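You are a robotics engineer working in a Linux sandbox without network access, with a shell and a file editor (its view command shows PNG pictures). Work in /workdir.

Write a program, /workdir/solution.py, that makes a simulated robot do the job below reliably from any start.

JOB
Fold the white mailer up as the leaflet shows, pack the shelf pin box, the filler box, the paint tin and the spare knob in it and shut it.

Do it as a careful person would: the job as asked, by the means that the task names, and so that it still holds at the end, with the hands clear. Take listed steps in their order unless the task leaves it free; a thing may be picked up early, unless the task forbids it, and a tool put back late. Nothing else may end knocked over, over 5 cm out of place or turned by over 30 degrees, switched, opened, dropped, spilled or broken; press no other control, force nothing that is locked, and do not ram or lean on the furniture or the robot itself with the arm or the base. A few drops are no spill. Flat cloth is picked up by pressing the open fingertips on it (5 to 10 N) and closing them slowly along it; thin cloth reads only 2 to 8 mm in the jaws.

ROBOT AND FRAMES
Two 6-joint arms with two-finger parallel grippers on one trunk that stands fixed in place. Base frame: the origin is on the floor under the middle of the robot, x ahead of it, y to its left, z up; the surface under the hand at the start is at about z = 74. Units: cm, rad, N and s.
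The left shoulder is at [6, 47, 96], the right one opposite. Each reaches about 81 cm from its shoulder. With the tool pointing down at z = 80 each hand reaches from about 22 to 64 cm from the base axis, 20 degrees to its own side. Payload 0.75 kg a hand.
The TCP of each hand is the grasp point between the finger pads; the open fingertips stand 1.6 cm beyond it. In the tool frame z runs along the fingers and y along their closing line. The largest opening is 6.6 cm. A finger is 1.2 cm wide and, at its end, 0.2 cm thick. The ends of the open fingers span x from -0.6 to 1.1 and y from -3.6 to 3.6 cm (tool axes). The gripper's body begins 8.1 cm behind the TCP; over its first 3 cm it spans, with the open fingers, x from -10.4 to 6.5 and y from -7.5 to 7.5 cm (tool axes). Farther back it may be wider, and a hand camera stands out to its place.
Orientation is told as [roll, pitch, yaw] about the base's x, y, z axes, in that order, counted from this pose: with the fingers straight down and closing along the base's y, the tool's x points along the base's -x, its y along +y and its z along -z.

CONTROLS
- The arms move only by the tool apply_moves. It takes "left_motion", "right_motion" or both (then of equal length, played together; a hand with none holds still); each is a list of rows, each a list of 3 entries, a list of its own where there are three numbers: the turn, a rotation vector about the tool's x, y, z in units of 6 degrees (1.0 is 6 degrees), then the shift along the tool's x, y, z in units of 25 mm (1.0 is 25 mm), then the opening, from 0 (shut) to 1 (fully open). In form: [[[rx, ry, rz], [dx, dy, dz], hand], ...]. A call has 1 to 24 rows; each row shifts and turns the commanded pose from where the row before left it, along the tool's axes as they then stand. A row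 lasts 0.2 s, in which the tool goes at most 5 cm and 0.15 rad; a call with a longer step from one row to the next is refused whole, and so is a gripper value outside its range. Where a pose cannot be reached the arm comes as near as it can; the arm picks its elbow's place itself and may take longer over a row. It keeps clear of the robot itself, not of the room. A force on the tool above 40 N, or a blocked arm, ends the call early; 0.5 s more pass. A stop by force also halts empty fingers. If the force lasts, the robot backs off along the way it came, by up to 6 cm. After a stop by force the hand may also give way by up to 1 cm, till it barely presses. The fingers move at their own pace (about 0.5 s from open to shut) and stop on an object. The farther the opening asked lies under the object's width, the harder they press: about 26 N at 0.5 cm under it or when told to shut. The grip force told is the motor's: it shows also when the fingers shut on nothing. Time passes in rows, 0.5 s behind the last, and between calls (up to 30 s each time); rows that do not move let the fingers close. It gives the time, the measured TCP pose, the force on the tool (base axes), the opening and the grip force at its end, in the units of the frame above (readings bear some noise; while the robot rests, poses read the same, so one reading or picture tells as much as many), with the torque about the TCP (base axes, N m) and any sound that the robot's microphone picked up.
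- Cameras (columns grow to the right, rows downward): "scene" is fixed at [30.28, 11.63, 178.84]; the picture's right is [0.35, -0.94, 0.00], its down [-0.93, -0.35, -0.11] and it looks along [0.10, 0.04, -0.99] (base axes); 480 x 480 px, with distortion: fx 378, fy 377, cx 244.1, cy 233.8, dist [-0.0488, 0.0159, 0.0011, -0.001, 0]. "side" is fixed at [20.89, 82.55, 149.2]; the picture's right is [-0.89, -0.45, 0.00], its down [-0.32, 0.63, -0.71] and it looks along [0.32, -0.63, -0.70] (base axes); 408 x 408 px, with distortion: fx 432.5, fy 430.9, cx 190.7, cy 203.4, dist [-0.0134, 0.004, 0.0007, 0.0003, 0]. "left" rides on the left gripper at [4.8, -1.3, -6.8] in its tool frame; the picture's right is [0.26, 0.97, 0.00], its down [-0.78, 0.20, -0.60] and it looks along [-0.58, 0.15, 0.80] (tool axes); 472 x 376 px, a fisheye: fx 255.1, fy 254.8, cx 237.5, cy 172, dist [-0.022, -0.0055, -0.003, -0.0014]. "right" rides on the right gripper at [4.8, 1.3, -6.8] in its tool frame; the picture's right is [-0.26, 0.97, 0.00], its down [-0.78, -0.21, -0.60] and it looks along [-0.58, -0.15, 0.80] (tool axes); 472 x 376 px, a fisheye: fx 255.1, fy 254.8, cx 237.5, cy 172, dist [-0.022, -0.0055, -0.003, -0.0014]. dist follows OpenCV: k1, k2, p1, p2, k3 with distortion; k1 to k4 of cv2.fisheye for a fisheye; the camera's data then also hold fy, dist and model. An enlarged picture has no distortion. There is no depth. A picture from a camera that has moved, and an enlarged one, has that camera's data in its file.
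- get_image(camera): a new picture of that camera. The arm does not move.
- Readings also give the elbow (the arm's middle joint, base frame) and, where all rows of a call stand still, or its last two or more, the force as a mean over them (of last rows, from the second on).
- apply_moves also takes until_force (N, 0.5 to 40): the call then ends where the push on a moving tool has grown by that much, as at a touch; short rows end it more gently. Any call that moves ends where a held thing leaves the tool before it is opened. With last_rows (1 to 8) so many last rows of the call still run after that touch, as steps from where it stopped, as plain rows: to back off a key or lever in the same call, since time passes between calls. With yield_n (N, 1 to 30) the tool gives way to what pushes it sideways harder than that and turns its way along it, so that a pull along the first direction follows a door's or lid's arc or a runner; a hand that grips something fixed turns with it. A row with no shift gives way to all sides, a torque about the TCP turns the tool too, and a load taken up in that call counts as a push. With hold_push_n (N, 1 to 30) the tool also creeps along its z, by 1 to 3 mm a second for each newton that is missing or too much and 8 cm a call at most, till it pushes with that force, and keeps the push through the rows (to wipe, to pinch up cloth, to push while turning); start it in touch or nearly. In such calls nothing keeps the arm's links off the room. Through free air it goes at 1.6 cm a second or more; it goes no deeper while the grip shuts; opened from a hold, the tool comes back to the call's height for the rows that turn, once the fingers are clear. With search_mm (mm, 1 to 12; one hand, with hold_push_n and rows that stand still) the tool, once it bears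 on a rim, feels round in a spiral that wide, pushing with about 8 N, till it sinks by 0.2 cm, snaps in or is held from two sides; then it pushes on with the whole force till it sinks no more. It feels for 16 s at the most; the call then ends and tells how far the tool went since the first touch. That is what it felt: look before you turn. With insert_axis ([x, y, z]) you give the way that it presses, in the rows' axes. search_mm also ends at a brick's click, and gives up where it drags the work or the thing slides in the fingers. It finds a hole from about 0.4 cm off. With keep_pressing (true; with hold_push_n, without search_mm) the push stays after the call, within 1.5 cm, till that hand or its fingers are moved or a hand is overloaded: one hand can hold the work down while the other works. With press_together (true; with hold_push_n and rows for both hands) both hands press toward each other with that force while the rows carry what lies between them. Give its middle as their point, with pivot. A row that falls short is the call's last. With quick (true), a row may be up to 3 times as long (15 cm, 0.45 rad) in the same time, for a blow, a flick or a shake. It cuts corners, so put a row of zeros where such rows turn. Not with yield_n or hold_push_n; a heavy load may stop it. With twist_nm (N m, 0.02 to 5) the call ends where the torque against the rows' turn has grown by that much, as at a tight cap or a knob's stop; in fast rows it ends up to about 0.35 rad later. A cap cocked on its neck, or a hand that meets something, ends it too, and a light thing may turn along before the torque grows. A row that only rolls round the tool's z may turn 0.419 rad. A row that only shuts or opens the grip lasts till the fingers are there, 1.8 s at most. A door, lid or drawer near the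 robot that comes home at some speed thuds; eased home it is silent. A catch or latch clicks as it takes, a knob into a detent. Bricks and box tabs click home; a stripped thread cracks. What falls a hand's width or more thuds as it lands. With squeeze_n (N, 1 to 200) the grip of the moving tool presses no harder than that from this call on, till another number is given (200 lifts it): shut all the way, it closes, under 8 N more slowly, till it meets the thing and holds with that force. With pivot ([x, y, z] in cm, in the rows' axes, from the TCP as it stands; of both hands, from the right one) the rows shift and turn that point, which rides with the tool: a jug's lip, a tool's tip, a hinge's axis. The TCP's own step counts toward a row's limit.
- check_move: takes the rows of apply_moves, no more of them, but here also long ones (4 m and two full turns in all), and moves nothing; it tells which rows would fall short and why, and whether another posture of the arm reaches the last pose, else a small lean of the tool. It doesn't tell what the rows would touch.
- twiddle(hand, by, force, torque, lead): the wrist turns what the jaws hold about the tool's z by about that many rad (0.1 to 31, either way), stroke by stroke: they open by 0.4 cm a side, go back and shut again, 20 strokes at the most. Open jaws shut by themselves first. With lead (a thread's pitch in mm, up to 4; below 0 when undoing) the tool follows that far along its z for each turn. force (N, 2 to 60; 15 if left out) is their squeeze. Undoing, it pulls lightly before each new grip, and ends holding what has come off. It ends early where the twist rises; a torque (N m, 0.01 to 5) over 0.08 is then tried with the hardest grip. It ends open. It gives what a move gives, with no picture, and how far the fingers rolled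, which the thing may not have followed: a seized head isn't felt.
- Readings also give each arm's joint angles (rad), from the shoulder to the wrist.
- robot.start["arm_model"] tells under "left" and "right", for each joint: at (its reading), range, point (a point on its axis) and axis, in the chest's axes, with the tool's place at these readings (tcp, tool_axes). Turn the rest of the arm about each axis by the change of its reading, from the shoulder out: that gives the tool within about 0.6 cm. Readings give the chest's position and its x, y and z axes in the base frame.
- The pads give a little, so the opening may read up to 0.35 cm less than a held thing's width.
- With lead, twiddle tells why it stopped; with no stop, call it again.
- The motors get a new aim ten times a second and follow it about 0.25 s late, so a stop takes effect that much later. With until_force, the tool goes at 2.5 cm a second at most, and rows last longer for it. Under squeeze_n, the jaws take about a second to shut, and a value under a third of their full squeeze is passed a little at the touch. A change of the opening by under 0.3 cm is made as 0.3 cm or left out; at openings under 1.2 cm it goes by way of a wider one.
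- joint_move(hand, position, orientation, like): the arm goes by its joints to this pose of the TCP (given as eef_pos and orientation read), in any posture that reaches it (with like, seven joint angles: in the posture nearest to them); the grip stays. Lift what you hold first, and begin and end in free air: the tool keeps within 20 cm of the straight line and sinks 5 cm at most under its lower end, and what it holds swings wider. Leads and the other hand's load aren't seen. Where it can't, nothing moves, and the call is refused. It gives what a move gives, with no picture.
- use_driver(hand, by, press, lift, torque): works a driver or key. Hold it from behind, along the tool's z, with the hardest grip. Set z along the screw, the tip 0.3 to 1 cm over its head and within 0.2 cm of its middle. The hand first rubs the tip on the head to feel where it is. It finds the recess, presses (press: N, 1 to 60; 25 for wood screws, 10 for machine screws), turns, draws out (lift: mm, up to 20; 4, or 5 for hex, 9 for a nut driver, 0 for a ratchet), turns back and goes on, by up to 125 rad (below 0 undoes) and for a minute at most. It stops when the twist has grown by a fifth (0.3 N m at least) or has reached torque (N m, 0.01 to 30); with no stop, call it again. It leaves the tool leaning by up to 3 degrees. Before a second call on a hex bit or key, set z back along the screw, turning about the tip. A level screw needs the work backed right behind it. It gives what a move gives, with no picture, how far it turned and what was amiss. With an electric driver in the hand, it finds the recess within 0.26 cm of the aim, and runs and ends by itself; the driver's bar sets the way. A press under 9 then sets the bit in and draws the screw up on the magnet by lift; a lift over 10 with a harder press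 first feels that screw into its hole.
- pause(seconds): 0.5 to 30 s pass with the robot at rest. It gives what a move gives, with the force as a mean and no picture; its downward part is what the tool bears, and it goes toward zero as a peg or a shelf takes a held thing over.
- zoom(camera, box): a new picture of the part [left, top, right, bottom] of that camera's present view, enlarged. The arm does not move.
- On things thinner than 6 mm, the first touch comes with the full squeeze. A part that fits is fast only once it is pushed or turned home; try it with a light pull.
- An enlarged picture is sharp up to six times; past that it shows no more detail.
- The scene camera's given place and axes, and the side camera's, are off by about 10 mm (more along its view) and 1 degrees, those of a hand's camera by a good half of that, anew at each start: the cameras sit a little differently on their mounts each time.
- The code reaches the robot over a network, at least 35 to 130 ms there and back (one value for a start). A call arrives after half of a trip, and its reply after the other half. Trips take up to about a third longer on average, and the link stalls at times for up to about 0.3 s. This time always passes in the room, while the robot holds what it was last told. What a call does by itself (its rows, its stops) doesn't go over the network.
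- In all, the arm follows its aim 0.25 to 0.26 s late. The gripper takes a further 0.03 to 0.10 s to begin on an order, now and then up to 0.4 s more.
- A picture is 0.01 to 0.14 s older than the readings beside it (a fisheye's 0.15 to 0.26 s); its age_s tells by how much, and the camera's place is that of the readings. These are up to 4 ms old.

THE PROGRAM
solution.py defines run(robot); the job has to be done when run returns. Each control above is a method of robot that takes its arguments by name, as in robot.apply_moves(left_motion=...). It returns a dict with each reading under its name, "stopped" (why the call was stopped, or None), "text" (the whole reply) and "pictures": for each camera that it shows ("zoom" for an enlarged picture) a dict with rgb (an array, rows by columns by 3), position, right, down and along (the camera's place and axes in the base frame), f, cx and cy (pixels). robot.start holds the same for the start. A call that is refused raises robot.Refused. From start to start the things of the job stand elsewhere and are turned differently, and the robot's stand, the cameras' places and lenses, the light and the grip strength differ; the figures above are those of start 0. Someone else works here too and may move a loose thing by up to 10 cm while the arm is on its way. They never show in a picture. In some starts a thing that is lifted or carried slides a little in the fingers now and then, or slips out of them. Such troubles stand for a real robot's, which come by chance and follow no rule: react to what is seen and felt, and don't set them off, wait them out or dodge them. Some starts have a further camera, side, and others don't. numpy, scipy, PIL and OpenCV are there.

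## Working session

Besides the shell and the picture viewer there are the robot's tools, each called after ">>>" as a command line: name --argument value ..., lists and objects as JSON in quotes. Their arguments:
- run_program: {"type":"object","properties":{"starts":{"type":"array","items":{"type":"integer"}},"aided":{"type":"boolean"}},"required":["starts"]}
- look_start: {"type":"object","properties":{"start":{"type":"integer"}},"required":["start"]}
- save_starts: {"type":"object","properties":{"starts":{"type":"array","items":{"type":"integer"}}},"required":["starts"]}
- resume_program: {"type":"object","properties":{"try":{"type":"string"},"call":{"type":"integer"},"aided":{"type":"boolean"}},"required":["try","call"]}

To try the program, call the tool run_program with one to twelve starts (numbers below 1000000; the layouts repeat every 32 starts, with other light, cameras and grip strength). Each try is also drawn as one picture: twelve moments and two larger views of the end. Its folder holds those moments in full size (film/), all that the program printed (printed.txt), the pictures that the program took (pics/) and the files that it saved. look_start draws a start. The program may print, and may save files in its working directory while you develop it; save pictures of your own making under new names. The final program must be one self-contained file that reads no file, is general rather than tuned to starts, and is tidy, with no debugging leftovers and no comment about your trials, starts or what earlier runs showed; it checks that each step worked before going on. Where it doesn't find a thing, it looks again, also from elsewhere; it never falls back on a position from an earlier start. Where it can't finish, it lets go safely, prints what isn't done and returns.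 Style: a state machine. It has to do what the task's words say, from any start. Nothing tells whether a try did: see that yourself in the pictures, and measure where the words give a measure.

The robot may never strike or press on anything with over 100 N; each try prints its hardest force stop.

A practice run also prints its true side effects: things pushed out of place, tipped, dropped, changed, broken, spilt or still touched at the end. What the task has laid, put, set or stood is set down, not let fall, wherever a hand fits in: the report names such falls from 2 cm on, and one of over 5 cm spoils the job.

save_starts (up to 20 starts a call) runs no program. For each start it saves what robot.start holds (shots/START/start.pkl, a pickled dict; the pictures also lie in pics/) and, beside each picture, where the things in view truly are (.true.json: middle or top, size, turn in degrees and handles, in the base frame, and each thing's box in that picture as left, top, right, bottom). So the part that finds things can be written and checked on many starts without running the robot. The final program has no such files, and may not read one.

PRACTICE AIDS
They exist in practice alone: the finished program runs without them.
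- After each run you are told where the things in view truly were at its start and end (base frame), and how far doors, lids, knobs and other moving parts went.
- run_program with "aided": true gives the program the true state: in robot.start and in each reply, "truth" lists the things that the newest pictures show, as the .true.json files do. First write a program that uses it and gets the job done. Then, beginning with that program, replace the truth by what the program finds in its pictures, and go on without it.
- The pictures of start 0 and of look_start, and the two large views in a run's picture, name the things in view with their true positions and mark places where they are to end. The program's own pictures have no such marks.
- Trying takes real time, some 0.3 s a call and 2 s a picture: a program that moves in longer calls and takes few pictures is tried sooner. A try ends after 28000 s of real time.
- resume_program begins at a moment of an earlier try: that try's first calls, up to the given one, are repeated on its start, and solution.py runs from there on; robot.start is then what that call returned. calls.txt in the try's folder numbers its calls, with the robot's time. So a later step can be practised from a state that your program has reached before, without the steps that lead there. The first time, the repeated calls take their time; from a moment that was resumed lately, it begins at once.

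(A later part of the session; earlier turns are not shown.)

```bash
cd /workdir && cat src/10_kin.py src/20_model.py
```

```text
"""Folds the white mailer, packs it and shuts it.

Lengths are in cm. A pose is a 4 x 4 matrix; a hand's pose is that of the point between its fingertips.
The mailer's frame lies under the middle of its floor, with x along the box and y toward the lid.
"""
import contextlib
import copy
import itertools

import cv2
import numpy as np
from scipy.spatial.transform import Rotation

DEG = np.pi / 180
EX, EY, EZ = np.eye(3)
TABLE = 74.0


# ---------------------------------------------------------------- geometry

def unit(v):
    v = np.asarray(v, float)
    return v / (np.linalg.norm(v, axis=-1, keepdims=True) + 1e-12)


def wrap(a):
    return (a + np.pi) % (2 * np.pi) - np.pi


def rot(v):
    v = np.asarray(v, float)
    return Rotation.from_rotvec(v.reshape(-1, 3)).as_matrix().reshape(*v.shape, 3)


def rotvec(R):
    return Rotation.from_matrix(R.reshape(-1, 3, 3)).as_rotvec().reshape(R.shape[:-1])


def spin(axis, angle):
    """Turns about the x, y or z axis (0, 1, 2)."""
    R = np.zeros(np.shape(angle) + (3, 3))
    i, j = (axis + 1) % 3, (axis + 2) % 3
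    R[..., axis, axis] = 1
    R[..., i, i] = R[..., j, j] = np.cos(angle)
    R[..., j, i] = np.sin(angle)
    R[..., i, j] = -R[..., j, i]
    return R


def pose(R=np.eye(3), p=(0, 0, 0)):
    T = np.zeros(np.broadcast_shapes(np.shape(R)[:-2], np.shape(p)[:-1]) + (4, 4))
    T[..., :3, :3], T[..., :3, 3], T[..., 3, 3] = R, p, 1
    return T


def shift(x=0., y=0., z=0.):
    return pose(p=(x, y, z))


def inv(T):
    R = np.swapaxes(T[..., :3, :3], -1, -2)
    return pose(R, -(R @ T[..., :3, 3:])[..., 0])


def apply(T, points):
    return np.asarray(points, float) @ np.swapaxes(T[..., :3, :3], -1, -2) + T[..., None, :3, 3]


def about(point, turn):
    R = rot(turn)
    return pose(R, point - R @ point)


def aimed(tip, fingers, closing):
    """A hand's pose from its tip, the way its fingers point and their closing line."""
    z = unit(fingers)
    y = unit(closing - z * (z @ closing))
    return pose(np.c_[np.cross(y, z), y, z], tip)


def on_table(spot):
    """The frame of a thing at spot = (x, y, yaw)."""
    spot = np.asarray(spot, float)
    return pose(spin(2, spot[..., 2]), spot * [1, 1, 0] + TABLE * EZ)


def gap_between(A, B):
    """The shift and the turn, in the outer axes, that take pose A to pose B."""
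    return np.r_[B[:3, 3] - A[:3, 3], rotvec(B[:3, :3] @ A[:3, :3].T)]


def nudged(T, d):
    return pose(rot(d[3:]) @ T[..., :3, :3], T[..., :3, 3] + d[:3])


def between(A, B, step=1.5, turn=8 * DEG):
    """Poses on the straight way from A (left out) to B."""
    d = gap_between(A, B)
    n = int(max(np.linalg.norm(d[:3]) / step, np.linalg.norm(d[3:]) / turn)) + 1
    return [nudged(A, d * (k + 1) / n) for k in range(n)]


FLIP = pose(spin(2, np.pi))


# ---------------------------------------------------------------- the arms' kinematics

SHOULDER = {'left': np.array([6., 47., 96.]), 'right': np.array([6., -47., 96.])}
UPPER, CRANK, FORE = np.hypot(5.955, 30), np.arctan2(5.955, 30), 30.
TIP = np.array([.3, 0, 1.6])
HAND = TIP + 19.98 * EZ
DOWN = np.diag([-1., 1., -1.])
JOINT_LOW = np.array([-2.9, -1.7, .55, -2.9, -1.72, -2.9])
JOINT_HIGH = np.array([2.9, 1.17, 2.95, 2.9, 2.1, 2.9])
STRAIGHT = .2    # a wrist bent by less cannot follow a path
OPEN = 6.59


def elbow_and_wrist(side, q):
    heading = np.stack([np.cos(q[..., 0]), np.sin(q[..., 0]), 0 * q[..., 0]], -1)
    a, b = q[..., 1:2] + CRANK, q[..., 1:2] + q[..., 2:3]
    elbow = SHOULDER[side] + UPPER * (np.sin(a) * heading + np.cos(a) * EZ)
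    return elbow, elbow + FORE * (np.sin(b) * heading + np.cos(b) * EZ)


def forward(side, q):
    R = (spin(2, q[..., 0]) @ spin(1, q[..., 1] + q[..., 2]) @ spin(2, q[..., 3])
         @ spin(1, q[..., 4]) @ spin(2, q[..., 5]))
    return pose(R, elbow_and_wrist(side, q)[1] + R @ HAND)


def inverse(side, T, wrist=1):
    """The joint angles for a pose, with the wrist bent down (1) or up (-1); the arm is stretched toward one too far."""
    d = T[..., :3, 3] - T[..., :3, :3] @ HAND - SHOULDER[side]
    waist = np.arctan2(d[..., 1], d[..., 0])
    bend = np.arccos(np.clip(((d ** 2).sum(-1) - UPPER ** 2 - FORE ** 2) / (2 * UPPER * FORE), -1, 1))
    lean = (np.arctan2(np.hypot(d[..., 0], d[..., 1]), d[..., 2])
            - np.arctan2(FORE * np.sin(bend), UPPER + FORE * np.cos(bend)))
    M = np.swapaxes(spin(2, waist) @ spin(1, lean + bend), -1, -2) @ T[..., :3, :3]
    return np.stack([waist, lean - CRANK, bend + CRANK, np.arctan2(wrist * M[..., 1, 2], wrist * M[..., 0, 2]),
                     wrist * np.arccos(np.clip(M[..., 2, 2], -1, 1)),
                     np.arctan2(wrist * M[..., 2, 1], -wrist * M[..., 2, 0])], -1)


def joint_room(q):
    """How far the joints are from the ends of their useful ranges."""
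    return np.minimum(np.minimum(q - JOINT_LOW, JOINT_HIGH - q).min(-1), abs(q[..., 4]) - STRAIGHT)


def tip_jacobian(side, q):
    return (forward(side, q + 1e-5 * np.eye(6))[:, :3, 3] - forward(side, q)[:3, 3]).T / 1e-5


# ---------------------------------------------------------------- the hand's shape

def hand_boxes(side):
    """Rail, depth camera, its bracket, hand camera and wrist, as low and high corners."""
    y = (-2.6, 0) if side == 'left' else (0, 2.6)
    return np.array([[(-2.8, -7.5, -12.1), (1.7, 7.5, -9.7)], [(-10.7, -2.2, -14.6), (-5.8, 2.2, -10.9)],
                     [(-6, -2, -16), (0, 2, -12)], [(3.2, y[0], -11.1), (6.2, y[1], -8.4)],
                     [(-3.5, -3.5, -23), (3, 3.5, -12)]])


def body_distance(side, points):
    """From points in the hand's frame to the hand without its fingers."""
    nearest = np.inf
    for low, high in hand_boxes(side):
        out = np.maximum(low - points, points - high)
        nearest = np.minimum(nearest, np.linalg.norm(np.maximum(out, 0), axis=-1) + np.minimum(out.max(-1), 0))
    return nearest


def finger_distance(points, gap):
    x, y, back = points[..., 0], abs(points[..., 1]) - gap / 2, -points[..., 2]
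    depth = np.clip(back, 0, 6.5)
    out = np.stack([np.maximum(x - .5 - .2 * depth, -x - .5 - .35 * depth),
                    np.maximum(.096 * depth - y, y - .2 - .42 * depth), np.maximum(-back, back - 10)], -1)
    return np.linalg.norm(np.maximum(out, 0), axis=-1) + np.minimum(out.max(-1), 0)


def body_corners(side):
    return np.array([[box[i, 0], box[j, 1], box[k, 2]] for box in hand_boxes(side)
                     for i in (0, 1) for j in (0, 1) for k in (0, 1)])


def finger_corners(gap):
    return np.array([[x, s * (gap / 2 + y), z] for s in (1, -1)
                     for x, y, z in ((-.5, 0, 0), (.5, 0, 0), (-2.2, 2.9, -6.5), (1.5, 2.9, -6.5))])


def arm_outline(side, q, gap):
    """Points on an arm and its hand, for the other arm to keep clear of."""
    elbow, wrist = elbow_and_wrist(side, q)
    corners = np.vstack([body_corners(side), finger_corners(gap)])
    spine = np.vstack([np.linspace(SHOULDER[side], elbow, 8), np.linspace(elbow, wrist, 10)])
    return np.vstack([apply(forward(side, q), corners), *(spine + 4 * e for e in np.vstack([np.eye(3), -np.eye(3)]))])


def segment_distance(a, b, points):
    d = (b - a)[..., None, :]
    r = points - a[..., None, :]
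    t = np.clip((r * d).sum(-1) / (d * d).sum(-1), 0, 1)
    return np.linalg.norm(r - t[..., None] * d, axis=-1)


# ---------------------------------------------------------------- the mailer

HALF = .15


class Panel:
    """A piece of the blank, as it lies when flat: its crease, its cut edges and its outline."""

    def __init__(self, parent, crease, out, cuts, outline=None):
        self.parent = parent
        self.crease = np.array([*crease, HALF])
        self.out = np.array([*out, 0.])
        self.axis = np.cross(self.out, EZ)
        self.cuts = [np.array(c, float) for c in cuts]
        corners = np.vstack(self.cuts) if outline is None else np.array(outline)
        self.outline = cv2.convexHull(corners.astype(np.float32))[:, 0].astype(float)


def make_panels():
    def mirror(line, sx, sy):
        return [(sx * x, sy * y) for x, y in (line if sx * sy > 0 else line[::-1])]

    def oblong(x0, x1, y0, y1):
        return [(x0, y0), (x1, y0), (x1, y1), (x0, y1)]

    slot = [(7.97, 1.72), (7.97, 3.98), (8.43, 3.98), (8.43, 1.72), (7.97, 1.72)]
    notch = [(-1.08 * np.cos(t), -11.2 + 1.08 * np.sin(t)) for t in np.linspace(0, np.pi, 7)]
    tuck = [(7.31, 21.85), (7.27, 25.03), (6.96, 25.97), (6.12, 26.76), (5.04, 27.05)]
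    ear = [(8.6, 5.77), (13.16, 5.77), (13.53, 6.14), (13.54, 9.44), (11.05, 10.86), (8.6, 11.04)]
    wing = [(7.82, 11.57), (8.7, 11.77), (9.75, 12.38), (10.75, 13.31), (11.77, 14.61), (12.66, 16),
            (12.68, 19.42), (7.82, 21.13)]
    inner = [(20.99, 1.98), (21.28, 2.07), (21.28, 3.6), (20.99, 3.69), (20.99, 4.83), (15.31, 5.12)]
    panels = {
        'floor': Panel(None, (0, 0), (1, 0), [mirror(slot, a, b) for a in (1, -1) for b in (1, -1)],
                       oblong(-8.83, 8.83, -5.4, 5.4)),
        'front': Panel('floor', (0, -5.4), (0, -1), [[(-8.5, -11.2), *notch, (8.5, -11.2)]],
                       oblong(-8.5, 8.5, -11.2, -5.4)),
        'back': Panel('floor', (0, 5.4), (0, 1), [], oblong(-8.5, 8.5, 5.4, 11.2)),
        'lid': Panel('back', (0, 11.2), (0, 1), [], oblong(-7.75, 7.75, 11.2, 21.7)),
        'tuck': Panel('lid', (0, 21.7), (0, 1), [tuck + mirror(tuck, -1, 1)])}
    for s, n in ((1, 'R'), (-1, 'L')):
        panels['front ear ' + n] = Panel('front', (s * 8.49, -8), (s, 0), [mirror(ear, s, -1)])
        panels['back ear ' + n] = Panel('back', (s * 8.49, 8), (s, 0), [mirror(ear, s, 1)])
        panels['wing ' + n] = Panel('lid', (s * 7.75, 16), (s, 0), [mirror(wing, s, 1)])
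        panels['outer ' + n] = Panel('floor', (s * 8.83, 0), (s, 0),
                                     [mirror([(14.64, 5.55), (8.83, 5.55)], s, b) for b in (1, -1)])
        panels['top ' + n] = Panel('outer ' + n, (s * 14.64, 0), (s, 0), [], oblong(s * 14.64, s * 15.31, -5.15, 5.15))
        panels['inner ' + n] = Panel('top ' + n, (s * 15.31, 0), (s, 0), [mirror(mirror(inner, 1, -1) + inner, s, 1)])
    return panels


PANELS = make_panels()
NAMES = list(PANELS)
INDEX = {name: i for i, name in enumerate(NAMES)}
SIGN = {'R': 1, 'L': -1}


def carried_by(name):
    """Which panels turn along when this one's crease is folded."""
    def hangs(n):
        return n == name or n is not None and hangs(PANELS[n].parent)
    return np.array([hangs(n) for n in NAMES])


CARRIED = np.array([carried_by(name) for name in NAMES])


def placed(angles):
    """Each panel's move from the flat blank into the mailer's frame; angles in degrees by name."""
    moves = [np.eye(4)]
    for name in NAMES[1:]:
        p = PANELS[name]
        moves.append(moves[INDEX[p.parent]] @ about(p.crease, p.axis * angles.get(name, 0.) * DEG))
    return np.array(moves)


def moved(moves, points, owner):
    return np.einsum('nij,nj->ni', moves[owner, :3, :3], points) + moves[owner, :3, 3]


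def within(outline, xy, margin=0.):
    edge = unit(np.roll(outline, -1, 0) - outline)
    return (edge[:, 0] * (xy[:, None, 1] - outline[:, 1]) - edge[:, 1] * (xy[:, None, 0] - outline[:, 0]) >= margin).all(1)


def along_lines(lines, step):
    """Points on lines of the flat blank, with the outward normals there."""
    points, normals = [], []
    for line in lines:
        for a, b in zip(line[:-1], line[1:]):
            length = np.linalg.norm(b - a)
            if length > .4:
                n = max(1, int(length / step))
                points += [[*(a + (k + .5) / n * (b - a)), HALF] for k in range(n)]
                normals += [[(b - a)[1] / length, (a - b)[0] / length, 0]] * n
    return np.reshape(points, (-1, 3)), np.reshape(normals, (-1, 3))


def card_points(step):
    """Points all over the card, and the panel of each."""
    grid = np.stack(np.meshgrid(np.arange(-21, 21.1, step), np.arange(-11, 27, step)), -1).reshape(-1, 2)
    parts = [np.vstack([np.insert(grid[within(p.outline, grid, .3)], 2, HALF, 1), np.insert(p.outline, 2, HALF, 1),
                        along_lines([np.vstack([p.outline, p.outline[:1]])], step * .7)[0]]) for p in PANELS.values()]
    return np.vstack(parts), np.repeat(np.arange(len(parts)), [len(p) for p in parts])


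CARD, CARD_OWNER = card_points(1.5)


def card(angles):
    return moved(placed(angles), CARD, CARD_OWNER)


def faces(angles):
    return [apply(move, np.insert(panel.outline, 2, HALF, 1)) for move, panel in zip(placed(angles), PANELS.values())]


def on_panel(name, tip, toward_wrist):
    """The hand's pose, on the flat blank, for a pinch of that panel by its faces."""
    return aimed([*tip, HALF], -np.array([*toward_wrist, 0.]), EZ)


def sprung_back(angle):
    """Where a crease comes to rest after it was held at this angle."""
    return max(0., min(angle - 16, .59 * angle))
```

```bash
cd /workdir && cat src/40_arm.py src/50_plan.py
```

```text
# ---------------------------------------------------------------- driving an arm

STIFFNESS = np.array([43, 265, 227, 10.4, 37, 10.4])
BACKLASH = -np.array([.15, .07, .15, .3, .17, .38]) * DEG


class Trouble(Exception):
    """A step went wrong in a way that calls for letting go and looking again."""


class Slipped(Trouble):
    """What the fingers held has left them."""


def servo_lag(q, heading):
    """How far the joints rest from their command, by weight and by friction against their last heading."""
    hand = (spin(1, q[1] + q[2]) @ spin(2, q[3]) @ spin(1, q[4]))[0, 2]
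    elbow = np.sin(q[1] + q[2]) + .35 * hand
    shoulder = elbow + 1.3 * np.sin(q[1] + CRANK)
    weight = np.array([0, 11.5 * shoulder, 16 * elbow - 4.5, 0, 4 * hand, 0])
    return 1e-3 * (weight - heading * np.array([5.2, 2 + 5.7 * shoulder, 6.5, 2, 1, 4]))


class Arm:
    """Moves one arm by joint aims, leading the command by what the soft joints lag."""

    def __init__(self, robot, side):
        self.robot, self.side = robot, side
        self.offset = np.zeros(6)    # the joints' true angles less their readings
        self.trim = np.zeros(6)      # what the last picture showed beyond that
        self.bias = np.zeros(6)      # the lag that the model misses
        self.heading = np.zeros(6)
        self.push = 0.               # downward force, in N
        self.leaning = False         # keeps the big joints' friction lead as it is
        self.seen = False
        self.read(robot.start)
        self.grip = min(self.gap, OPEN)
        self.mount = None

    def read(self, reply):
        R = Rotation.from_euler('xyz', reply[self.side + '_orientation']).as_matrix() @ DOWN
        self.reading = pose(R, reply[self.side + '_eef_pos'] + R @ TIP)
        self.wrist = 1 if reply[self.side + '_joint angles'][5] > 0 else -1
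        self.q = inverse(self.side, self.reading, self.wrist)
        self.gap = reply[self.side + '_opening']
        self.force = np.array(reply[self.side + '_wrist_force'])

    def swing(self, q):
        """Goes by the joints, which also gives the arm a known command."""
        T = forward(self.side, q)
        angles = Rotation.from_matrix(T[:3, :3] @ DOWN).as_euler('xyz')
        self.read(self.robot.joint_move(hand=self.side, position=apply(T, [-TIP])[0].tolist(),
                                        orientation=angles.tolist(), like=np.insert(q, 2, 0).tolist()))
        self.command, self.aim, self.heading, self.bias = T, self.q.copy(), np.zeros(6), np.zeros(6)

    def resync(self):
        self.swing(inverse(self.side, shift(z=1) @ self.reading, self.wrist))

    def cross(self, q, gap):
        """Goes to joint angles through free air, swinging where the wrist passes its straight position."""
        if q[4] * self.aim[4] < 0:
            near, far = (self.aim + (q - self.aim) * np.clip((s * STRAIGHT * self.wrist - self.aim[4]) / (q[4] - self.aim[4]), 0, 1)
                         for s in (1, -1))
            self.follow([near], gap, speed=4.5, turn=.14)
            self.swing(far)
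        self.follow([q], gap, speed=4.5, turn=.14)

    def links(self):
        return self.q + BACKLASH * self.heading

    def pose(self):
        """Where the hand truly is, as well as is known."""
        return nudged(forward(self.side, self.links() + self.offset), self.trim)

    def aimed_pose(self):
        return nudged(forward(self.side, self.aim + self.offset), self.trim)

    def aim_for(self, T, wrist=None):
        return inverse(self.side, nudged(T, -self.trim), wrist or self.wrist) - self.offset

    def learn_lag(self):
        self.bias += wrap(self.links() - self.aim)

    def commanded(self, q, last):
        step = q - last
        step[:3] *= not self.leaning
        self.heading = np.clip(self.heading + step / .001, -1, 1)
        lead = -BACKLASH * self.heading - servo_lag(q, self.heading) - self.bias
        return forward(self.side, q + lead - tip_jacobian(self.side, q)[2] * self.push / 100 / STIFFNESS)

    def follow(self, aims, gaps=None, push=None, speed=2., turn=.1, **options):
        """Goes through joint aims, at most speed (cm) and turn (rad) a row, with these jaw gaps and pushes."""
        gaps = np.broadcast_to(self.grip if gaps is None else gaps, len(aims))
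        pushes = np.broadcast_to(self.push if push is None else push, len(aims))
        if joint_room(np.array(aims)).min() < -.17:
            raise Trouble('a pose is out of reach')
        rows = []
        for q, gap, self.push in zip(aims, gaps, pushes):
            q0, gap0 = self.aim, self.grip
            way = forward(self.side, np.linspace(q0, q, 9))
            steps = np.array([gap_between(a, b) for a, b in zip(way, way[1:])])
            n = int(8 * max(np.linalg.norm(steps[:, :3], axis=1).max() / speed,
                            np.linalg.norm(steps[:, 3:], axis=1).max() / turn)) + 1
            for f in (np.arange(n) + 1) / n:
                target = self.commanded(q0 + f * (q - q0), self.aim)
                self.aim, self.grip = q0 + f * (q - q0), gap0 + f * (gap - gap0)
                for T in between(self.command, target, 4.6, .145):
                    step = shift(*TIP) @ inv(self.command) @ T @ shift(*-TIP)
                    rows.append([(rotvec(step[:3, :3]) / (6 * DEG)).tolist(), (step[:3, 3] / 2.5).tolist(),
                                 float(np.clip(self.grip / OPEN, 0, 1))])
                    self.command = T
        for i in range(0, len(rows), 24):
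            reply = self.robot.apply_moves(**{self.side + '_motion': rows[i:i + 24]}, **options)
            self.read(reply)
            if reply['stopped']:
                self.push, self.leaning = 0., False
                self.command, self.aim = self.reading, self.links()
                raise (Slipped if 'left the tool' in reply['stopped'] else Trouble)(reply['stopped'])

    def trace(self, poses, gaps=None, **options):
        """Goes through poses in the base frame."""
        self.follow(self.aim_for(np.array(poses)), gaps, **options)

    def line(self, T, gap=None, **options):
        way = between(self.aimed_pose(), T, options.get('speed', 2.) * .95, options.get('turn', .1) * .95)
        self.trace(way, np.linspace(self.grip, self.grip if gap is None else gap, len(way) + 1)[1:], **options)

    def jaws(self, gap, squeeze=200, rows=3):
        self.follow([self.aim] * rows, gap, squeeze_n=squeeze)

    def wait(self, seconds):
        self.read(self.robot.pause(seconds=seconds))

    def picture(self):
        return self.robot.get_image(camera=self.side)['pictures'][self.side]

    def outline(self):
        return arm_outline(self.side, self.q + self.offset, self.gap)


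# ---------------------------------------------------------------- keeping track of the mailer

class Tracker:
    """Estimates the mailer's place and folds, and the arms' joint offsets, from the hand cameras."""

    def __init__(self, arms):
        self.arms = arms
        self.x = np.zeros(16)    # the mailer's x, y, yaw and height, then each arm's offsets
        self.P = np.diag(np.r_[1, 1, 1, .2, np.tile(np.array([.6, .6, .8, 1.5, 1.5, 1.5]) * DEG, 2)] ** 2)
        self.angles = dict.fromkeys(NAMES[1:], 0.)
        self.doubt = dict.fromkeys(NAMES[1:], .3)
        self.slide = np.zeros(3)

    @property
    def spot(self):
        return self.x[:3]

    @property
    def frame(self):
        return shift(z=self.x[3]) @ on_table(self.x[:3])

    def disturb(self, cm, degrees, spot=None):
        """The mailer may have slid and turned by about this much."""
        if spot is not None:
            self.x[:3] = spot
        self.slide = np.hypot(self.slide, [cm, cm, degrees * DEG])

    def expect(self, angles, doubt):
        for name, angle in angles.items():
            self.angles[name], self.doubt[name] = angle, doubt

    def hand(self, arm):
        return inv(self.frame) @ arm.pose()

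    def fit(self, arm, picture):
        hand = self.hand(arm)
        loose = np.r_[[.5] * 3, [1.3 * DEG] * 3] * (1 if arm.seen else 2)
        spread = np.r_[self.slide + 1e-3, loose, np.array(list(self.doubt.values())) * DEG]
        fitter = EdgeFit(picture, hand @ arm.mount, hand[:3, 3], self.angles, spread)
        return fitter, fitter.solve()

    def look(self, arm, wide=False):
        """Takes a picture with this hand and, if the mailer is recognised in it, updates everything."""
        picture = arm.picture()
        if wide:
            view = TopView(picture, arm.pose() @ arm.mount)
            spot, score = view.find(view.white, faces(self.angles), self.spot, 9, self.spot[2] + np.arange(-15, 16, 3) * DEG)
            if score > .25:
                self.x[:3], self.slide = spot, np.array([1, 1, 3 * DEG])
        fitter, fit = self.fit(arm, picture)
        if fit is None or fit['share'] < .55 or fit['good'].sum() < 25:
            return False
        move, self.angles = fitter.state(fit['z'])
        sd = np.sqrt(np.diag(fit['covariance'])[9:]) / DEG
        self.doubt = {name: max(1.5 * s, .3 + .01 * self.angles[name]) if s < .5 * self.doubt[name] else self.doubt[name]
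                      for name, s in zip(NAMES[1:], sd)}
        hand = self.hand(arm)
        A = np.c_[np.array([[1, 0, 0, 0, 0, 0], [0, 1, 0, 0, 0, 0], [-hand[1, 3], hand[0, 3], 0, 0, 0, 1]]).T, np.eye(6)]
        self.update(arm, move @ hand, A @ fit['covariance'][:9, :9] @ A.T)
        return True

    def update(self, arm, hand, noise):
        own = slice(4, 10) if arm.side == 'left' else slice(10, 16)

        def predicted(x):
            return inv(shift(z=x[3]) @ on_table(x[:3])) @ forward(arm.side, arm.links() + x[own])

        self.P[:3, :3] += np.diag(self.slide ** 2)
        now = predicted(self.x)
        H = np.stack([gap_between(now, predicted(self.x + e)) / 1e-5 for e in 1e-5 * np.eye(16)], 1)
        S = H @ self.P @ H.T + noise + np.diag(np.r_[[.2] * 3, [.5 * DEG] * 3] ** 2)
        gain = self.P @ H.T @ np.linalg.inv(S)
        self.x += gain @ gap_between(now, hand)
        self.P -= gain @ H @ self.P
        self.slide = np.zeros(3)
        self.arms['left'].offset, self.arms['right'].offset = self.x[4:10].copy(), self.x[10:].copy()
        arm.trim = gap_between(forward(arm.side, arm.links() + arm.offset), self.frame @ hand)
        arm.seen = True


# ---------------------------------------------------------------- planning

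HAND_FRONT = 19.5    # no hand may come nearer to the robot's stand
ARM_RADIUS = 3.5


class Stroke:
    """A hand's way in the mailer's frame: poses, jaw gaps, the mailer's folds at each, and what the fingers may touch."""

    def __init__(self, poses, gaps, shapes, touch=(), **details):
        self.wrist = 1
        self.holds = None    # poses in which the right hand may hold the mailer meanwhile
        self.poses = np.array(poses)
        self.gaps = np.broadcast_to(gaps, len(poses))
        self.shapes = shapes if isinstance(shapes, list) else [shapes] * len(poses)
        self.touch = touch
        self.keys = np.unique(np.linspace(0, len(poses) - 1, 14).round().astype(int))
        self.__dict__.update(details)

    def other_wrist(self):
        twin = copy.copy(self)
        twin.wrist = -self.wrist
        return twin

    def clearance(self, side):
        """How far the hand keeps from the table and from the card that it is not meant to touch."""
        untouched = ~np.isin(CARD_OWNER, [INDEX[name] for name in self.touch])
        least = apply(self.poses, body_corners(side))[..., 2].min()
        for k in self.keys:
            points = apply(inv(self.poses[k]), card(self.shapes[k]))
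            least = min(least, body_distance(side, points).min() - HALF,
                        finger_distance(points[untouched], self.gaps[k]).min() - HALF + .5)
        return least


def stand_room(side, T):
    """How far hands at these poses keep from the robot's own stand."""
    corners = apply(T, np.vstack([body_corners(side), finger_corners(OPEN)]))
    return np.maximum(corners[..., 0] - HAND_FRONT, corners[..., 2] - 104).min(-1)


def reach_margin(side, poses, wrist):
    """How well an arm can follow poses (..., k, 4, 4) without a jump; positive if it can."""
    q = inverse(side, poses, wrist)
    margin = np.minimum(joint_room(q), stand_room(side, poses) / 20).min(-1)
    return np.where(abs(np.diff(q, axis=-2)).max((-1, -2), initial=0) < 1.2, margin, -1)


def arm_distance(side, q, points):
    elbow, wrist = elbow_and_wrist(side, q)
    return np.minimum(segment_distance(elbow, wrist, points).min(-1),
                      segment_distance(0 * elbow + SHOULDER[side], elbow, points).min(-1)) - ARM_RADIUS


def free_distance(side, q, gap, points):
    """How far the whole arm, at each of the joint angles q, keeps from the points and the table."""
    T = forward(side, q)
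    local = apply(inv(T), points)
    lowest = apply(T, np.vstack([body_corners(side), finger_corners(gap)]))[..., 2].min(-1) - TABLE
    return np.min([body_distance(side, local).min(-1), finger_distance(local, gap).min(-1),
                   arm_distance(side, q, points), lowest, stand_room(side, T) + 2.5], 0)


def route(side, start, goal, gap, points, want=2.):
    """Joint angles that lead from start to goal clear of the points; None if no way is found."""
    ends = free_distance(side, np.array([start, goal]), gap, points)
    tips = forward(side, np.array([start, goal]))

    def clear(way):
        for a, b in zip(way, way[1:]):
            q = np.linspace(a, b, int(abs(b - a) @ [25, 25, 20, 10, 10, 6]) + 2)
            near = np.linalg.norm(forward(side, q)[:, None, :3, 3] - tips[:, :3, 3], axis=-1)
            need = np.minimum(want, (ends - .15 + .15 * near).min(1)) + 3 * (abs(q[:, 4]) < STRAIGHT - .1)
            for part in (slice(2, None, 4), slice(None)):
                if len(q[part]) and (free_distance(side, q[part], gap, points) < need[part]).any():
                    return False
        return True

    if clear([start, goal]):
        return [goal]
    rng = np.random.default_rng(0)
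    ways = []
    for size in np.repeat([4, 8, 13, 20, 28], 60):
        vias = [nudged(T @ shift(z=-rng.uniform(0, size / 2)),
                       np.r_[rng.normal(0, size / 4, 2), rng.uniform(0, size), rng.normal(0, size / 100, 3)]) for T in tips]
        vias = np.array([inverse(side, T, np.sign(q[4])) for T, q in zip(vias, (start, goal))])
        ways += [np.array([start, *v, goal]) for v in (vias, vias[:1], vias[1:]) if joint_room(v).min() > -.05]
    ways.sort(key=lambda way: np.linalg.norm(np.diff(way, axis=0) * [4, 4, 3, 1, 1.5, .7], axis=1).sum())
    return next((list(way[1:]) for way in ways if clear(way)), None)


SPOTS = np.stack(np.meshgrid(np.arange(26., 59, 2), np.arange(6., 63, 2), np.arange(-180, 180, 10) * DEG, indexing='ij'), -1)
SPOT_FRAMES = on_table(SPOTS)


def spot_cell(spot):
    cell = np.round((spot - SPOTS[0, 0, 0]) / [2, 2, 10 * DEG]).astype(int)
    return (*np.clip(cell[:2], 0, np.array(SPOTS.shape[:2]) - 1), cell[2] % SPOTS.shape[2])


def spread_from(start, cost, q):
    """The least cost of dragging from the start cell to each cell, and each cell's step back."""
    steps = [(i, j, k) for i in (-1, 0, 1) for j in (-1, 0, 1) for k in (-1, 0, 1) if i or j or k]
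    prices = []
    for step in steps:
        price = cost * np.linalg.norm(step) + np.where(abs(q - np.roll(q, step, (0, 1, 2))).max(-1) < 1, 0, np.inf)
        if step[0]:
            price[0 if step[0] > 0 else -1] = np.inf
        if step[1]:
            price[:, 0 if step[1] > 0 else -1] = np.inf
        prices.append(price)
    total, back = np.full(cost.shape, np.inf), np.zeros(cost.shape + (3,), int)
    total[start], changed = 0, True
    while changed:
        changed = False
        for step, price in zip(steps, prices):
            offer = np.roll(total, step, (0, 1, 2)) + price
            better = offer < total - 1e-6
            total[better], back[better] = offer[better], step
            changed |= better.any()
    return total, back
```

```bash
cd /workdir && cat src/60_hands.py
```

```text
# ---------------------------------------------------------------- hands at work on the mailer

def pinch_stroke(angles, name, grip, path, gap, back=4., **details):
    """Comes in along the fingers, pinches a panel and takes it through a list of folds."""
    shapes = [{**angles, **step} for step in path]
    poses = [placed(shape)[INDEX[name]] @ grip for shape in shapes]
    return Stroke([poses[0] @ shift(z=-back), poses[0]] + poses, [gap, gap] + [2 * HALF] * len(poses),
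                  [angles, angles] + shapes, (name, PANELS[name].parent), name=name, **details)


def bearing(name, point, shape, R):
    """The pose, turned as R, in which the shut fingers just bear on a panel's underside near a point of the flat blank."""
    move, panel = placed(shape)[INDEX[name]], PANELS[name]
    normal, shifts = -move[:3, 2], np.arange(0, 4, .07)
    near = np.stack(np.meshgrid(*[np.arange(-4, 4.1, .25)] * 2), -1).reshape(-1, 2) + point
    near = (apply(move, np.insert(near[within(panel.outline, near)], 2, 0, 1)) - apply(move, [(*point, 0)])) @ R
    blocked = finger_distance(near - shifts[:, None, None] * (normal @ R), 0).min(-1) < .05
    tip = apply(move, [(*point, 0)])[0] + normal * shifts[blocked].max(initial=0)
    return pose(R, tip)


def push_stroke(name, point, shapes, turns, release, touch=(), **details):
    """The shut fingers bear on a panel through the shapes, and go back with it as far as the shape numbered release."""
    poses = [bearing(name, p, shape, R) for p, shape, R in zip(np.broadcast_to(point, (len(shapes), 2)), shapes, turns)]
    order = [*range(len(poses)), *range(len(poses) - 2, release - 1, -1)]
    first, last = (shift(*placed(shapes[k])[INDEX[name], :3, 2] * -.9) @ poses[k] for k in (0, release))
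    return Stroke([first @ shift(z=-4), first, *(poses[k] for k in order), last @ shift(z=-5)], 0,
                  [shapes[k] for k in (0, 0, *order, release)], (name, *touch), name=name, peak=2 + len(poses), **details)


def leaning(lean, azimuth, roll):
    """A hand's turn, in degrees: its wrist leans toward the azimuth, and without a roll the depth camera is uppermost."""
    return spin(2, azimuth * DEG) @ spin(1, lean * DEG) @ spin(0, np.pi) @ spin(2, roll * DEG)


def turning(first, last, roll, sx, shares):
    """Turns on the way from one (lean, azimuth) to another, mirrored for the side with sx = -1."""
    return [leaning(lean, 90 - sx * (90 - azimuth), sx * roll)
            for lean, azimuth in first + np.subtract(last, first) * shares[:, None]]


def slanted(sx, sy, degrees):
    return sx * np.sin(degrees * DEG), sy * np.cos(degrees * DEG)


def both_ways(grip):
    return grip, grip @ FLIP


def through(names, corners, step=6.):
    """Folds in small steps along a list of angle tuples."""
    corners = np.array(corners, float).reshape(-1, len(names))
    rows = [corners[0]]
    for a, b in zip(corners, corners[1:]):
        rows += list(np.linspace(a, b, int(abs(b - a).max() / step) + 2)[1:])
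    return [dict(zip(names, row)) for row in rows]


class Hands:
    """Looking, reaching, pinching and dragging."""

    def __init__(self, robot):
        self.robot = robot
        self.arms = {side: Arm(robot, side) for side in SHOULDER}
        self.left, self.right = self.arms['left'], self.arms['right']
        self.box = Tracker(self.arms)
        self.room = None
        self.holding = False
        self.skew = np.zeros(3)    # what the scene camera's places are off by

    def other(self, arm):
        return self.right if arm is self.left else self.left

    def obstacles(self, arm):
        return np.vstack([apply(self.box.frame, card(self.box.angles)), self.room.points, self.other(arm).outline()])

    def travel(self, arm, T, gap=None, wrist=None):
        """Takes the hand through free air to a pose in the base frame."""
        gap = arm.grip if gap is None else gap
        way = route(arm.side, arm.aim + arm.offset, arm.aim_for(T, wrist) + arm.offset, max(gap, arm.grip), self.obstacles(arm))
        if way is None:
            raise Trouble('no free way for the %s hand' % arm.side)
        for q in way:
            arm.cross(q - arm.offset, gap)
        if np.linalg.norm(gap_between(forward(arm.side, arm.links()), forward(arm.side, arm.aim))[:3]) > 3:
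            arm.resync()
            raise Trouble('the %s hand did not arrive' % arm.side)
        arm.learn_lag()

    def trace(self, arm, poses, gaps=None, **options):
        arm.trace(self.box.frame @ np.array(poses), gaps, **options)

    def look(self, arm):
        if not self.box.look(arm):
            raise Trouble('the mailer is not where it was expected')

    def overview(self, arm, of=(0, 0, 2)):
        """Looks at the mailer from above."""
        target = apply(self.box.frame, [of])[0]
        sight = arm.mount[:3, 3] + 26 * arm.mount[:3, 2]
        poses = np.array([pose(R, target - R @ sight) for roll in np.arange(0, 360, 20) * DEG for lean in (10, 30)
                          for R in [spin(2, roll) @ DOWN @ spin(1, lean * DEG)]])
        q = inverse(arm.side, poses)
        usable = (joint_room(q) > .05) & (free_distance(arm.side, q, OPEN, self.obstacles(arm)) > 3)
        order = np.argsort(np.linalg.norm((q - arm.aim) * [4, 4, 3, 1, 1.5, .7], axis=1))
        tried = []
        for i in order[usable[order]]:
            if len(tried) < 3 and all(np.linalg.norm(poses[i, :3, 0] - poses[j, :3, 0]) > .8 for j in tried):
                tried.append(i)
                self.travel(arm, poses[i], OPEN, 1)
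                if self.box.look(arm, wide=self.box.slide[0] > 2):
                    return
        raise Trouble('the mailer is not where it was expected')

    def park(self, arm):
        T = forward(arm.side, np.array([1.1 if arm is self.left else -1.1, -.3, 1.9, 0, 1.5, 0]))
        self.travel(arm, T, OPEN, 1)

    def survey(self, near, radius, yaws):
        """Finds the mailer and maps the table, first with the scene camera and then with the left hand's."""
        box, picture = self.box, self.robot.get_image(camera='scene')['pictures']['scene']
        view = TopView(picture, shift(*self.skew) @ camera_pose(picture))
        spot, score = view.find(view.white, faces(box.angles), near, radius, yaws)
        if score < .3:
            raise Trouble('the mailer is not in sight')
        self.room = Room(view, spot, box.angles)
        box.disturb(3, 4, spot)
        self.park(self.right)
        self.overview(self.left)
        self.skew[:2] += box.spot[:2] - spot[:2]
        self.room = Room(TopView(picture, shift(*self.skew) @ camera_pose(picture)), box.spot, box.angles)

    # choosing where the mailer has to lie for a stroke

    def hold_margins(self, holds, frames):
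        poses = frames[..., None, :, :] @ holds
        margins = reach_margin('right', poses[..., None, :, :], 1)
        return poses, np.minimum(margins, (poses[..., 0, 3] - self.room.front - 4) / 10)

    def margin(self, arm, stroke, frames):
        poses = frames[..., None, :, :] @ stroke.poses[stroke.keys]
        margin = reach_margin(arm.side, poses, stroke.wrist)
        if hasattr(stroke, 'rests'):
            margin = np.minimum(margin, (apply(frames, stroke.rests)[..., 0].min(-1) - self.room.front - 1) / 10)
        if stroke.holds is not None:
            margin = np.minimum(margin, self.hold_margins(stroke.holds, frames)[1].max(-1))
        return margin

    def keeps_from(self, arm, stroke, frame, points):
        q = inverse(arm.side, frame @ stroke.poses[stroke.keys], stroke.wrist)
        local = apply(inv(forward(arm.side, q)), points)
        return min(body_distance(arm.side, local).min(), finger_distance(local, OPEN).min(),
                   arm_distance(arm.side, q, points).min())

    def best_hold(self, stroke, frame):
        """The right hand's best pose for holding the mailer during a stroke of the left; None if there is none."""
        poses, margins = self.hold_margins(stroke.holds, frame)
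        swept = np.vstack([card(stroke.shapes[k]) for k in stroke.keys[::2]])
        things = np.vstack([self.room.points, apply(frame, swept[swept[:, 2] > 1])])
        for i in np.argsort(-np.minimum(margins, .3), kind='stable'):
            near, outline = apply(inv(poses[i]), things), arm_outline('right', inverse('right', poses[i]), OPEN)
            if (margins[i] > 0 and body_distance('right', near).min() > .8
                    and (stroke.holds[i, 2, 3] > 3 or finger_distance(near, OPEN).min() > .8)
                    and self.keeps_from(self.left, stroke, frame, outline) > 2):
                return stroke.holds[i]
        return None

    def is_free(self, arm, stroke, frame):
        q = inverse(arm.side, frame @ stroke.poses[stroke.keys], stroke.wrist)
        return (self.keeps_from(arm, stroke, frame, self.room.points) > 1.5
                and all(arm_distance(arm.side, q[i], apply(frame, card(stroke.shapes[k]))) > 1
                        for i, k in enumerate(stroke.keys))
                and (stroke.holds is None or self.best_hold(stroke, frame) is not None))

    def possible(self, strokes, frame, least):
        """The strokes that the left arm can make with the mailer in this frame, the best first."""
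        arm = self.left
        margins = [self.margin(arm, stroke, frame) for stroke in strokes]
        order = np.argsort([-min(m, .4) - .15 * (stroke.wrist == arm.wrist) for m, stroke in zip(margins, strokes)])
        return [strokes[i] for i in order if margins[i] > least and self.is_free(arm, strokes[i], frame)]

    def fitting(self, strokes):
        strokes = [stroke for stroke in strokes if stroke.clearance('left') > .1]
        if not strokes:
            raise Trouble('the hand does not fit in')
        return strokes + [stroke.other_wrist() for stroke in strokes]

    def worth(self, groups):
        """For each spot, how well the left arm could make a stroke of every group there."""
        worth = np.where(self.room.margin(self.box.angles, SPOT_FRAMES) > 0, .35, -1)
        for strokes in groups:
            if strokes[0].holds is not None:
                good = worth > .1
                worth[good] = np.minimum(worth[good], self.hold_margins(strokes[0].holds, SPOT_FRAMES[good])[1].max(-1))
            good = worth > .1
            if good.any():
                worth[good] = np.minimum(worth[good], np.max([self.margin(self.left, s, SPOT_FRAMES[good]) for s in strokes], 0))
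        return worth

    def choose(self, strokes, later=tuple):
        """The best of the strokes; first the mailer is dragged round, if need be, to where the later ones also suit."""
        strokes = self.fitting(strokes)
        for least in (.08, .02, .02, 0):
            for stroke in self.possible(strokes, self.box.frame, least):
                return stroke
            groups = [strokes, *map(self.fitting, later())]
            worth = self.worth(groups)
            while len(groups) > 1 and (worth > .1).sum() < 3:
                groups.pop()
                worth = self.worth(groups)
            self.bring(worth, lambda cell: all(self.possible(group, SPOT_FRAMES[cell], .1) for group in groups))
        raise Trouble('no place is found for the mailer')

    def handles(self):
        """The best pinches by which the mailer can be dragged from where it lies."""
        angles, options = self.box.angles, []
        if angles['front'] > 19:
            options += [('front', (x, -8.8), (0, -1), max(angles['front'], 50)) for x in (-2.4, 2.4)]
        for wall, sy in (('front', -1), ('back', 1)):
            for n, sx in SIGN.items():
                ear = wall + ' ear ' + n
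                if angles['front'] < 60 and max(angles[ear], angles[wall]) > 19:
                    options += [(ear, (sx * 11.3, sy * 8.5), slanted(sx, sy, slant), max(angles[ear], 52 * (angles[wall] < 30)))
                                for slant in (90, 60, 40)]
        strokes = [pinch_stroke(angles, name, grip, [{name: angle}], 5.8 if angle > angles[name] + 10 else 4)
                   for name, tip, toward, angle in options for grip in both_ways(on_panel(name, tip, toward))]
        strokes = [stroke for stroke in strokes if stroke.clearance('left') > .8]
        return self.possible(strokes + [stroke.other_wrist() for stroke in strokes], self.box.frame, -.05)[:5]

    def bring(self, worth, allowed):
        """Drags the mailer to a spot with a high worth, or as near to one as a single grip allows."""
        arm, start = self.left, spot_cell(self.box.spot)
        stands = self.room.margin(self.box.angles, SPOT_FRAMES)
        price = 1 + 2 * np.clip(1.5 - stands, 0, 9) ** 2
        penalty = np.where((worth > .1) & (stands > 0), 60 * np.clip(.35 - worth, 0, 1) + 2 * price, np.inf)
        plans = []
        for handle in self.handles():
            usable = (self.margin(arm, handle, SPOT_FRAMES) > .03) & (stands > min(-.5, stands[start] - 1))
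            held = inverse(arm.side, SPOT_FRAMES @ handle.poses[1], handle.wrist)
            plans.append((handle, *spread_from(start, np.where(usable, price, np.inf), held)))
        if not plans:
            raise Trouble('the mailer offers no grip')
        totals = np.array([total + penalty for _, total, _ in plans])
        for k in np.argsort(totals, axis=None)[:300]:
            i, *cell = np.unravel_index(k, totals.shape)
            if np.isfinite(totals.flat[k]) and allowed(tuple(cell)):
                return self.drag(plans[i][0], plans[i][2], tuple(cell), start)
        goals = SPOTS[np.isfinite(penalty)]
        if not len(goals):
            raise Trouble('no place is found for the mailer')
        far = abs(wrap(SPOTS[0, 0, :, 2, None] - goals[:, 2])).min(1)
        totals = np.array([total + 200 * far + 2 * price for _, total, _ in plans])
        i, *cell = np.unravel_index(totals.argmin(), totals.shape)
        self.drag(plans[i][0], plans[i][2], tuple(cell), start)

    def drag(self, handle, back, cell, start):
        arm, spots = self.left, []
        while cell != start:
            spots.insert(0, SPOTS[cell])
            i, j, k = np.subtract(cell, back[cell])
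            cell = (i, j, k % SPOTS.shape[2])
        if not spots:
            raise Trouble('the mailer cannot be brought into reach')
        self.pinch(arm, handle)
        spots = np.array([self.box.spot] + spots)
        spots[:, 2] = np.unwrap(spots[:, 2])
        for _ in range(2):
            spots[1:-1] = (spots[:-2] + 2 * spots[1:-1] + spots[2:]) / 4
        held = inv(self.box.frame) @ arm.aimed_pose()
        try:
            arm.trace(shift(z=self.box.x[3] + .1) @ on_table(spots[1:]) @ held, speed=2.2)
        finally:
            now = arm.pose() @ inv(held)
            self.box.disturb(1, 3, [now[0, 3], now[1, 3], np.arctan2(now[1, 0], now[0, 0])])
        self.let_go(arm, handle.gaps[0])
        self.box.expect({handle.name: max(self.box.angles[handle.name], sprung_back(handle.shapes[-1][handle.name]))}, 4)
        self.look(arm)

    # holding and pinching

    def hold(self, stroke):
        """The right hand pinches the mailer's wall, or presses a flap onto the table with both fingertips."""
        arm, T = self.right, self.best_hold(stroke, self.box.frame)
        pinches = T[2, 3] > 3
        self.travel(arm, self.box.frame @ shift(z=3.5) @ T, 3.5 if pinches else OPEN, 1)
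        self.box.look(arm)
        self.holding = True
        self.trace(arm, [shift(z=1) @ T])
        self.trace(arm, [T], push=0 if pinches else 12, speed=.4)
        if pinches:
            arm.jaws(0, 26, 6)
            self.box.disturb(.5, 3)
        self.note('held', arm=arm, snap=False)

    def release(self):
        arm = self.right
        if self.holding:
            arm.push, self.holding = 0., False
            with contextlib.suppress(Slipped):
                arm.jaws(max(arm.grip, 3.5))
            arm.line(shift(z=5) @ arm.aimed_pose())
            self.box.disturb(.5, 2)
            self.park(arm)

    def reach(self, arm, stroke):
        """Goes to where a stroke begins and takes a close look there."""
        if self.holding and (stroke.holds is None or self.keeps_from(arm, stroke, self.box.frame, self.right.outline()) < 1.5):
            self.release()
        self.travel(arm, self.box.frame @ stroke.poses[0], stroke.gaps[0], stroke.wrist)
        if stroke.holds is not None and not self.holding:
            self.hold(stroke)
        self.box.disturb(.3, 1)
        self.look(arm)

    def pinch(self, arm, stroke):
        self.reach(arm, stroke)
        self.trace(arm, stroke.poses[:2], speed=1.3)
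        arm.jaws(0, 26, 6)
        self.box.disturb(.5, 3)
        if not .08 < arm.gap < .9:
            raise Trouble('the card is not between the fingers')

    def let_go(self, arm, gap, back=4.):
        arm.push, arm.leaning = 0., False
        away = arm.aimed_pose() @ shift(z=-back)
        for _ in range(3):
            with contextlib.suppress(Slipped):
                arm.jaws(gap)
                return arm.line(away)

    def back_off(self, arm):
        """Lets go of whatever the hand has and draws it up."""
        arm.push, arm.leaning = 0., False
        arm.command, arm.aim = arm.reading, arm.links()
        for step in (lambda: arm.jaws(min(OPEN, arm.gap + 2.5)), arm.resync,
                     lambda: arm.line(shift(z=2) @ arm.aimed_pose() @ shift(z=-5))):
            try:
                step()
            except (Trouble, self.robot.Refused) as trouble:
                print('While backing off:', trouble)
```

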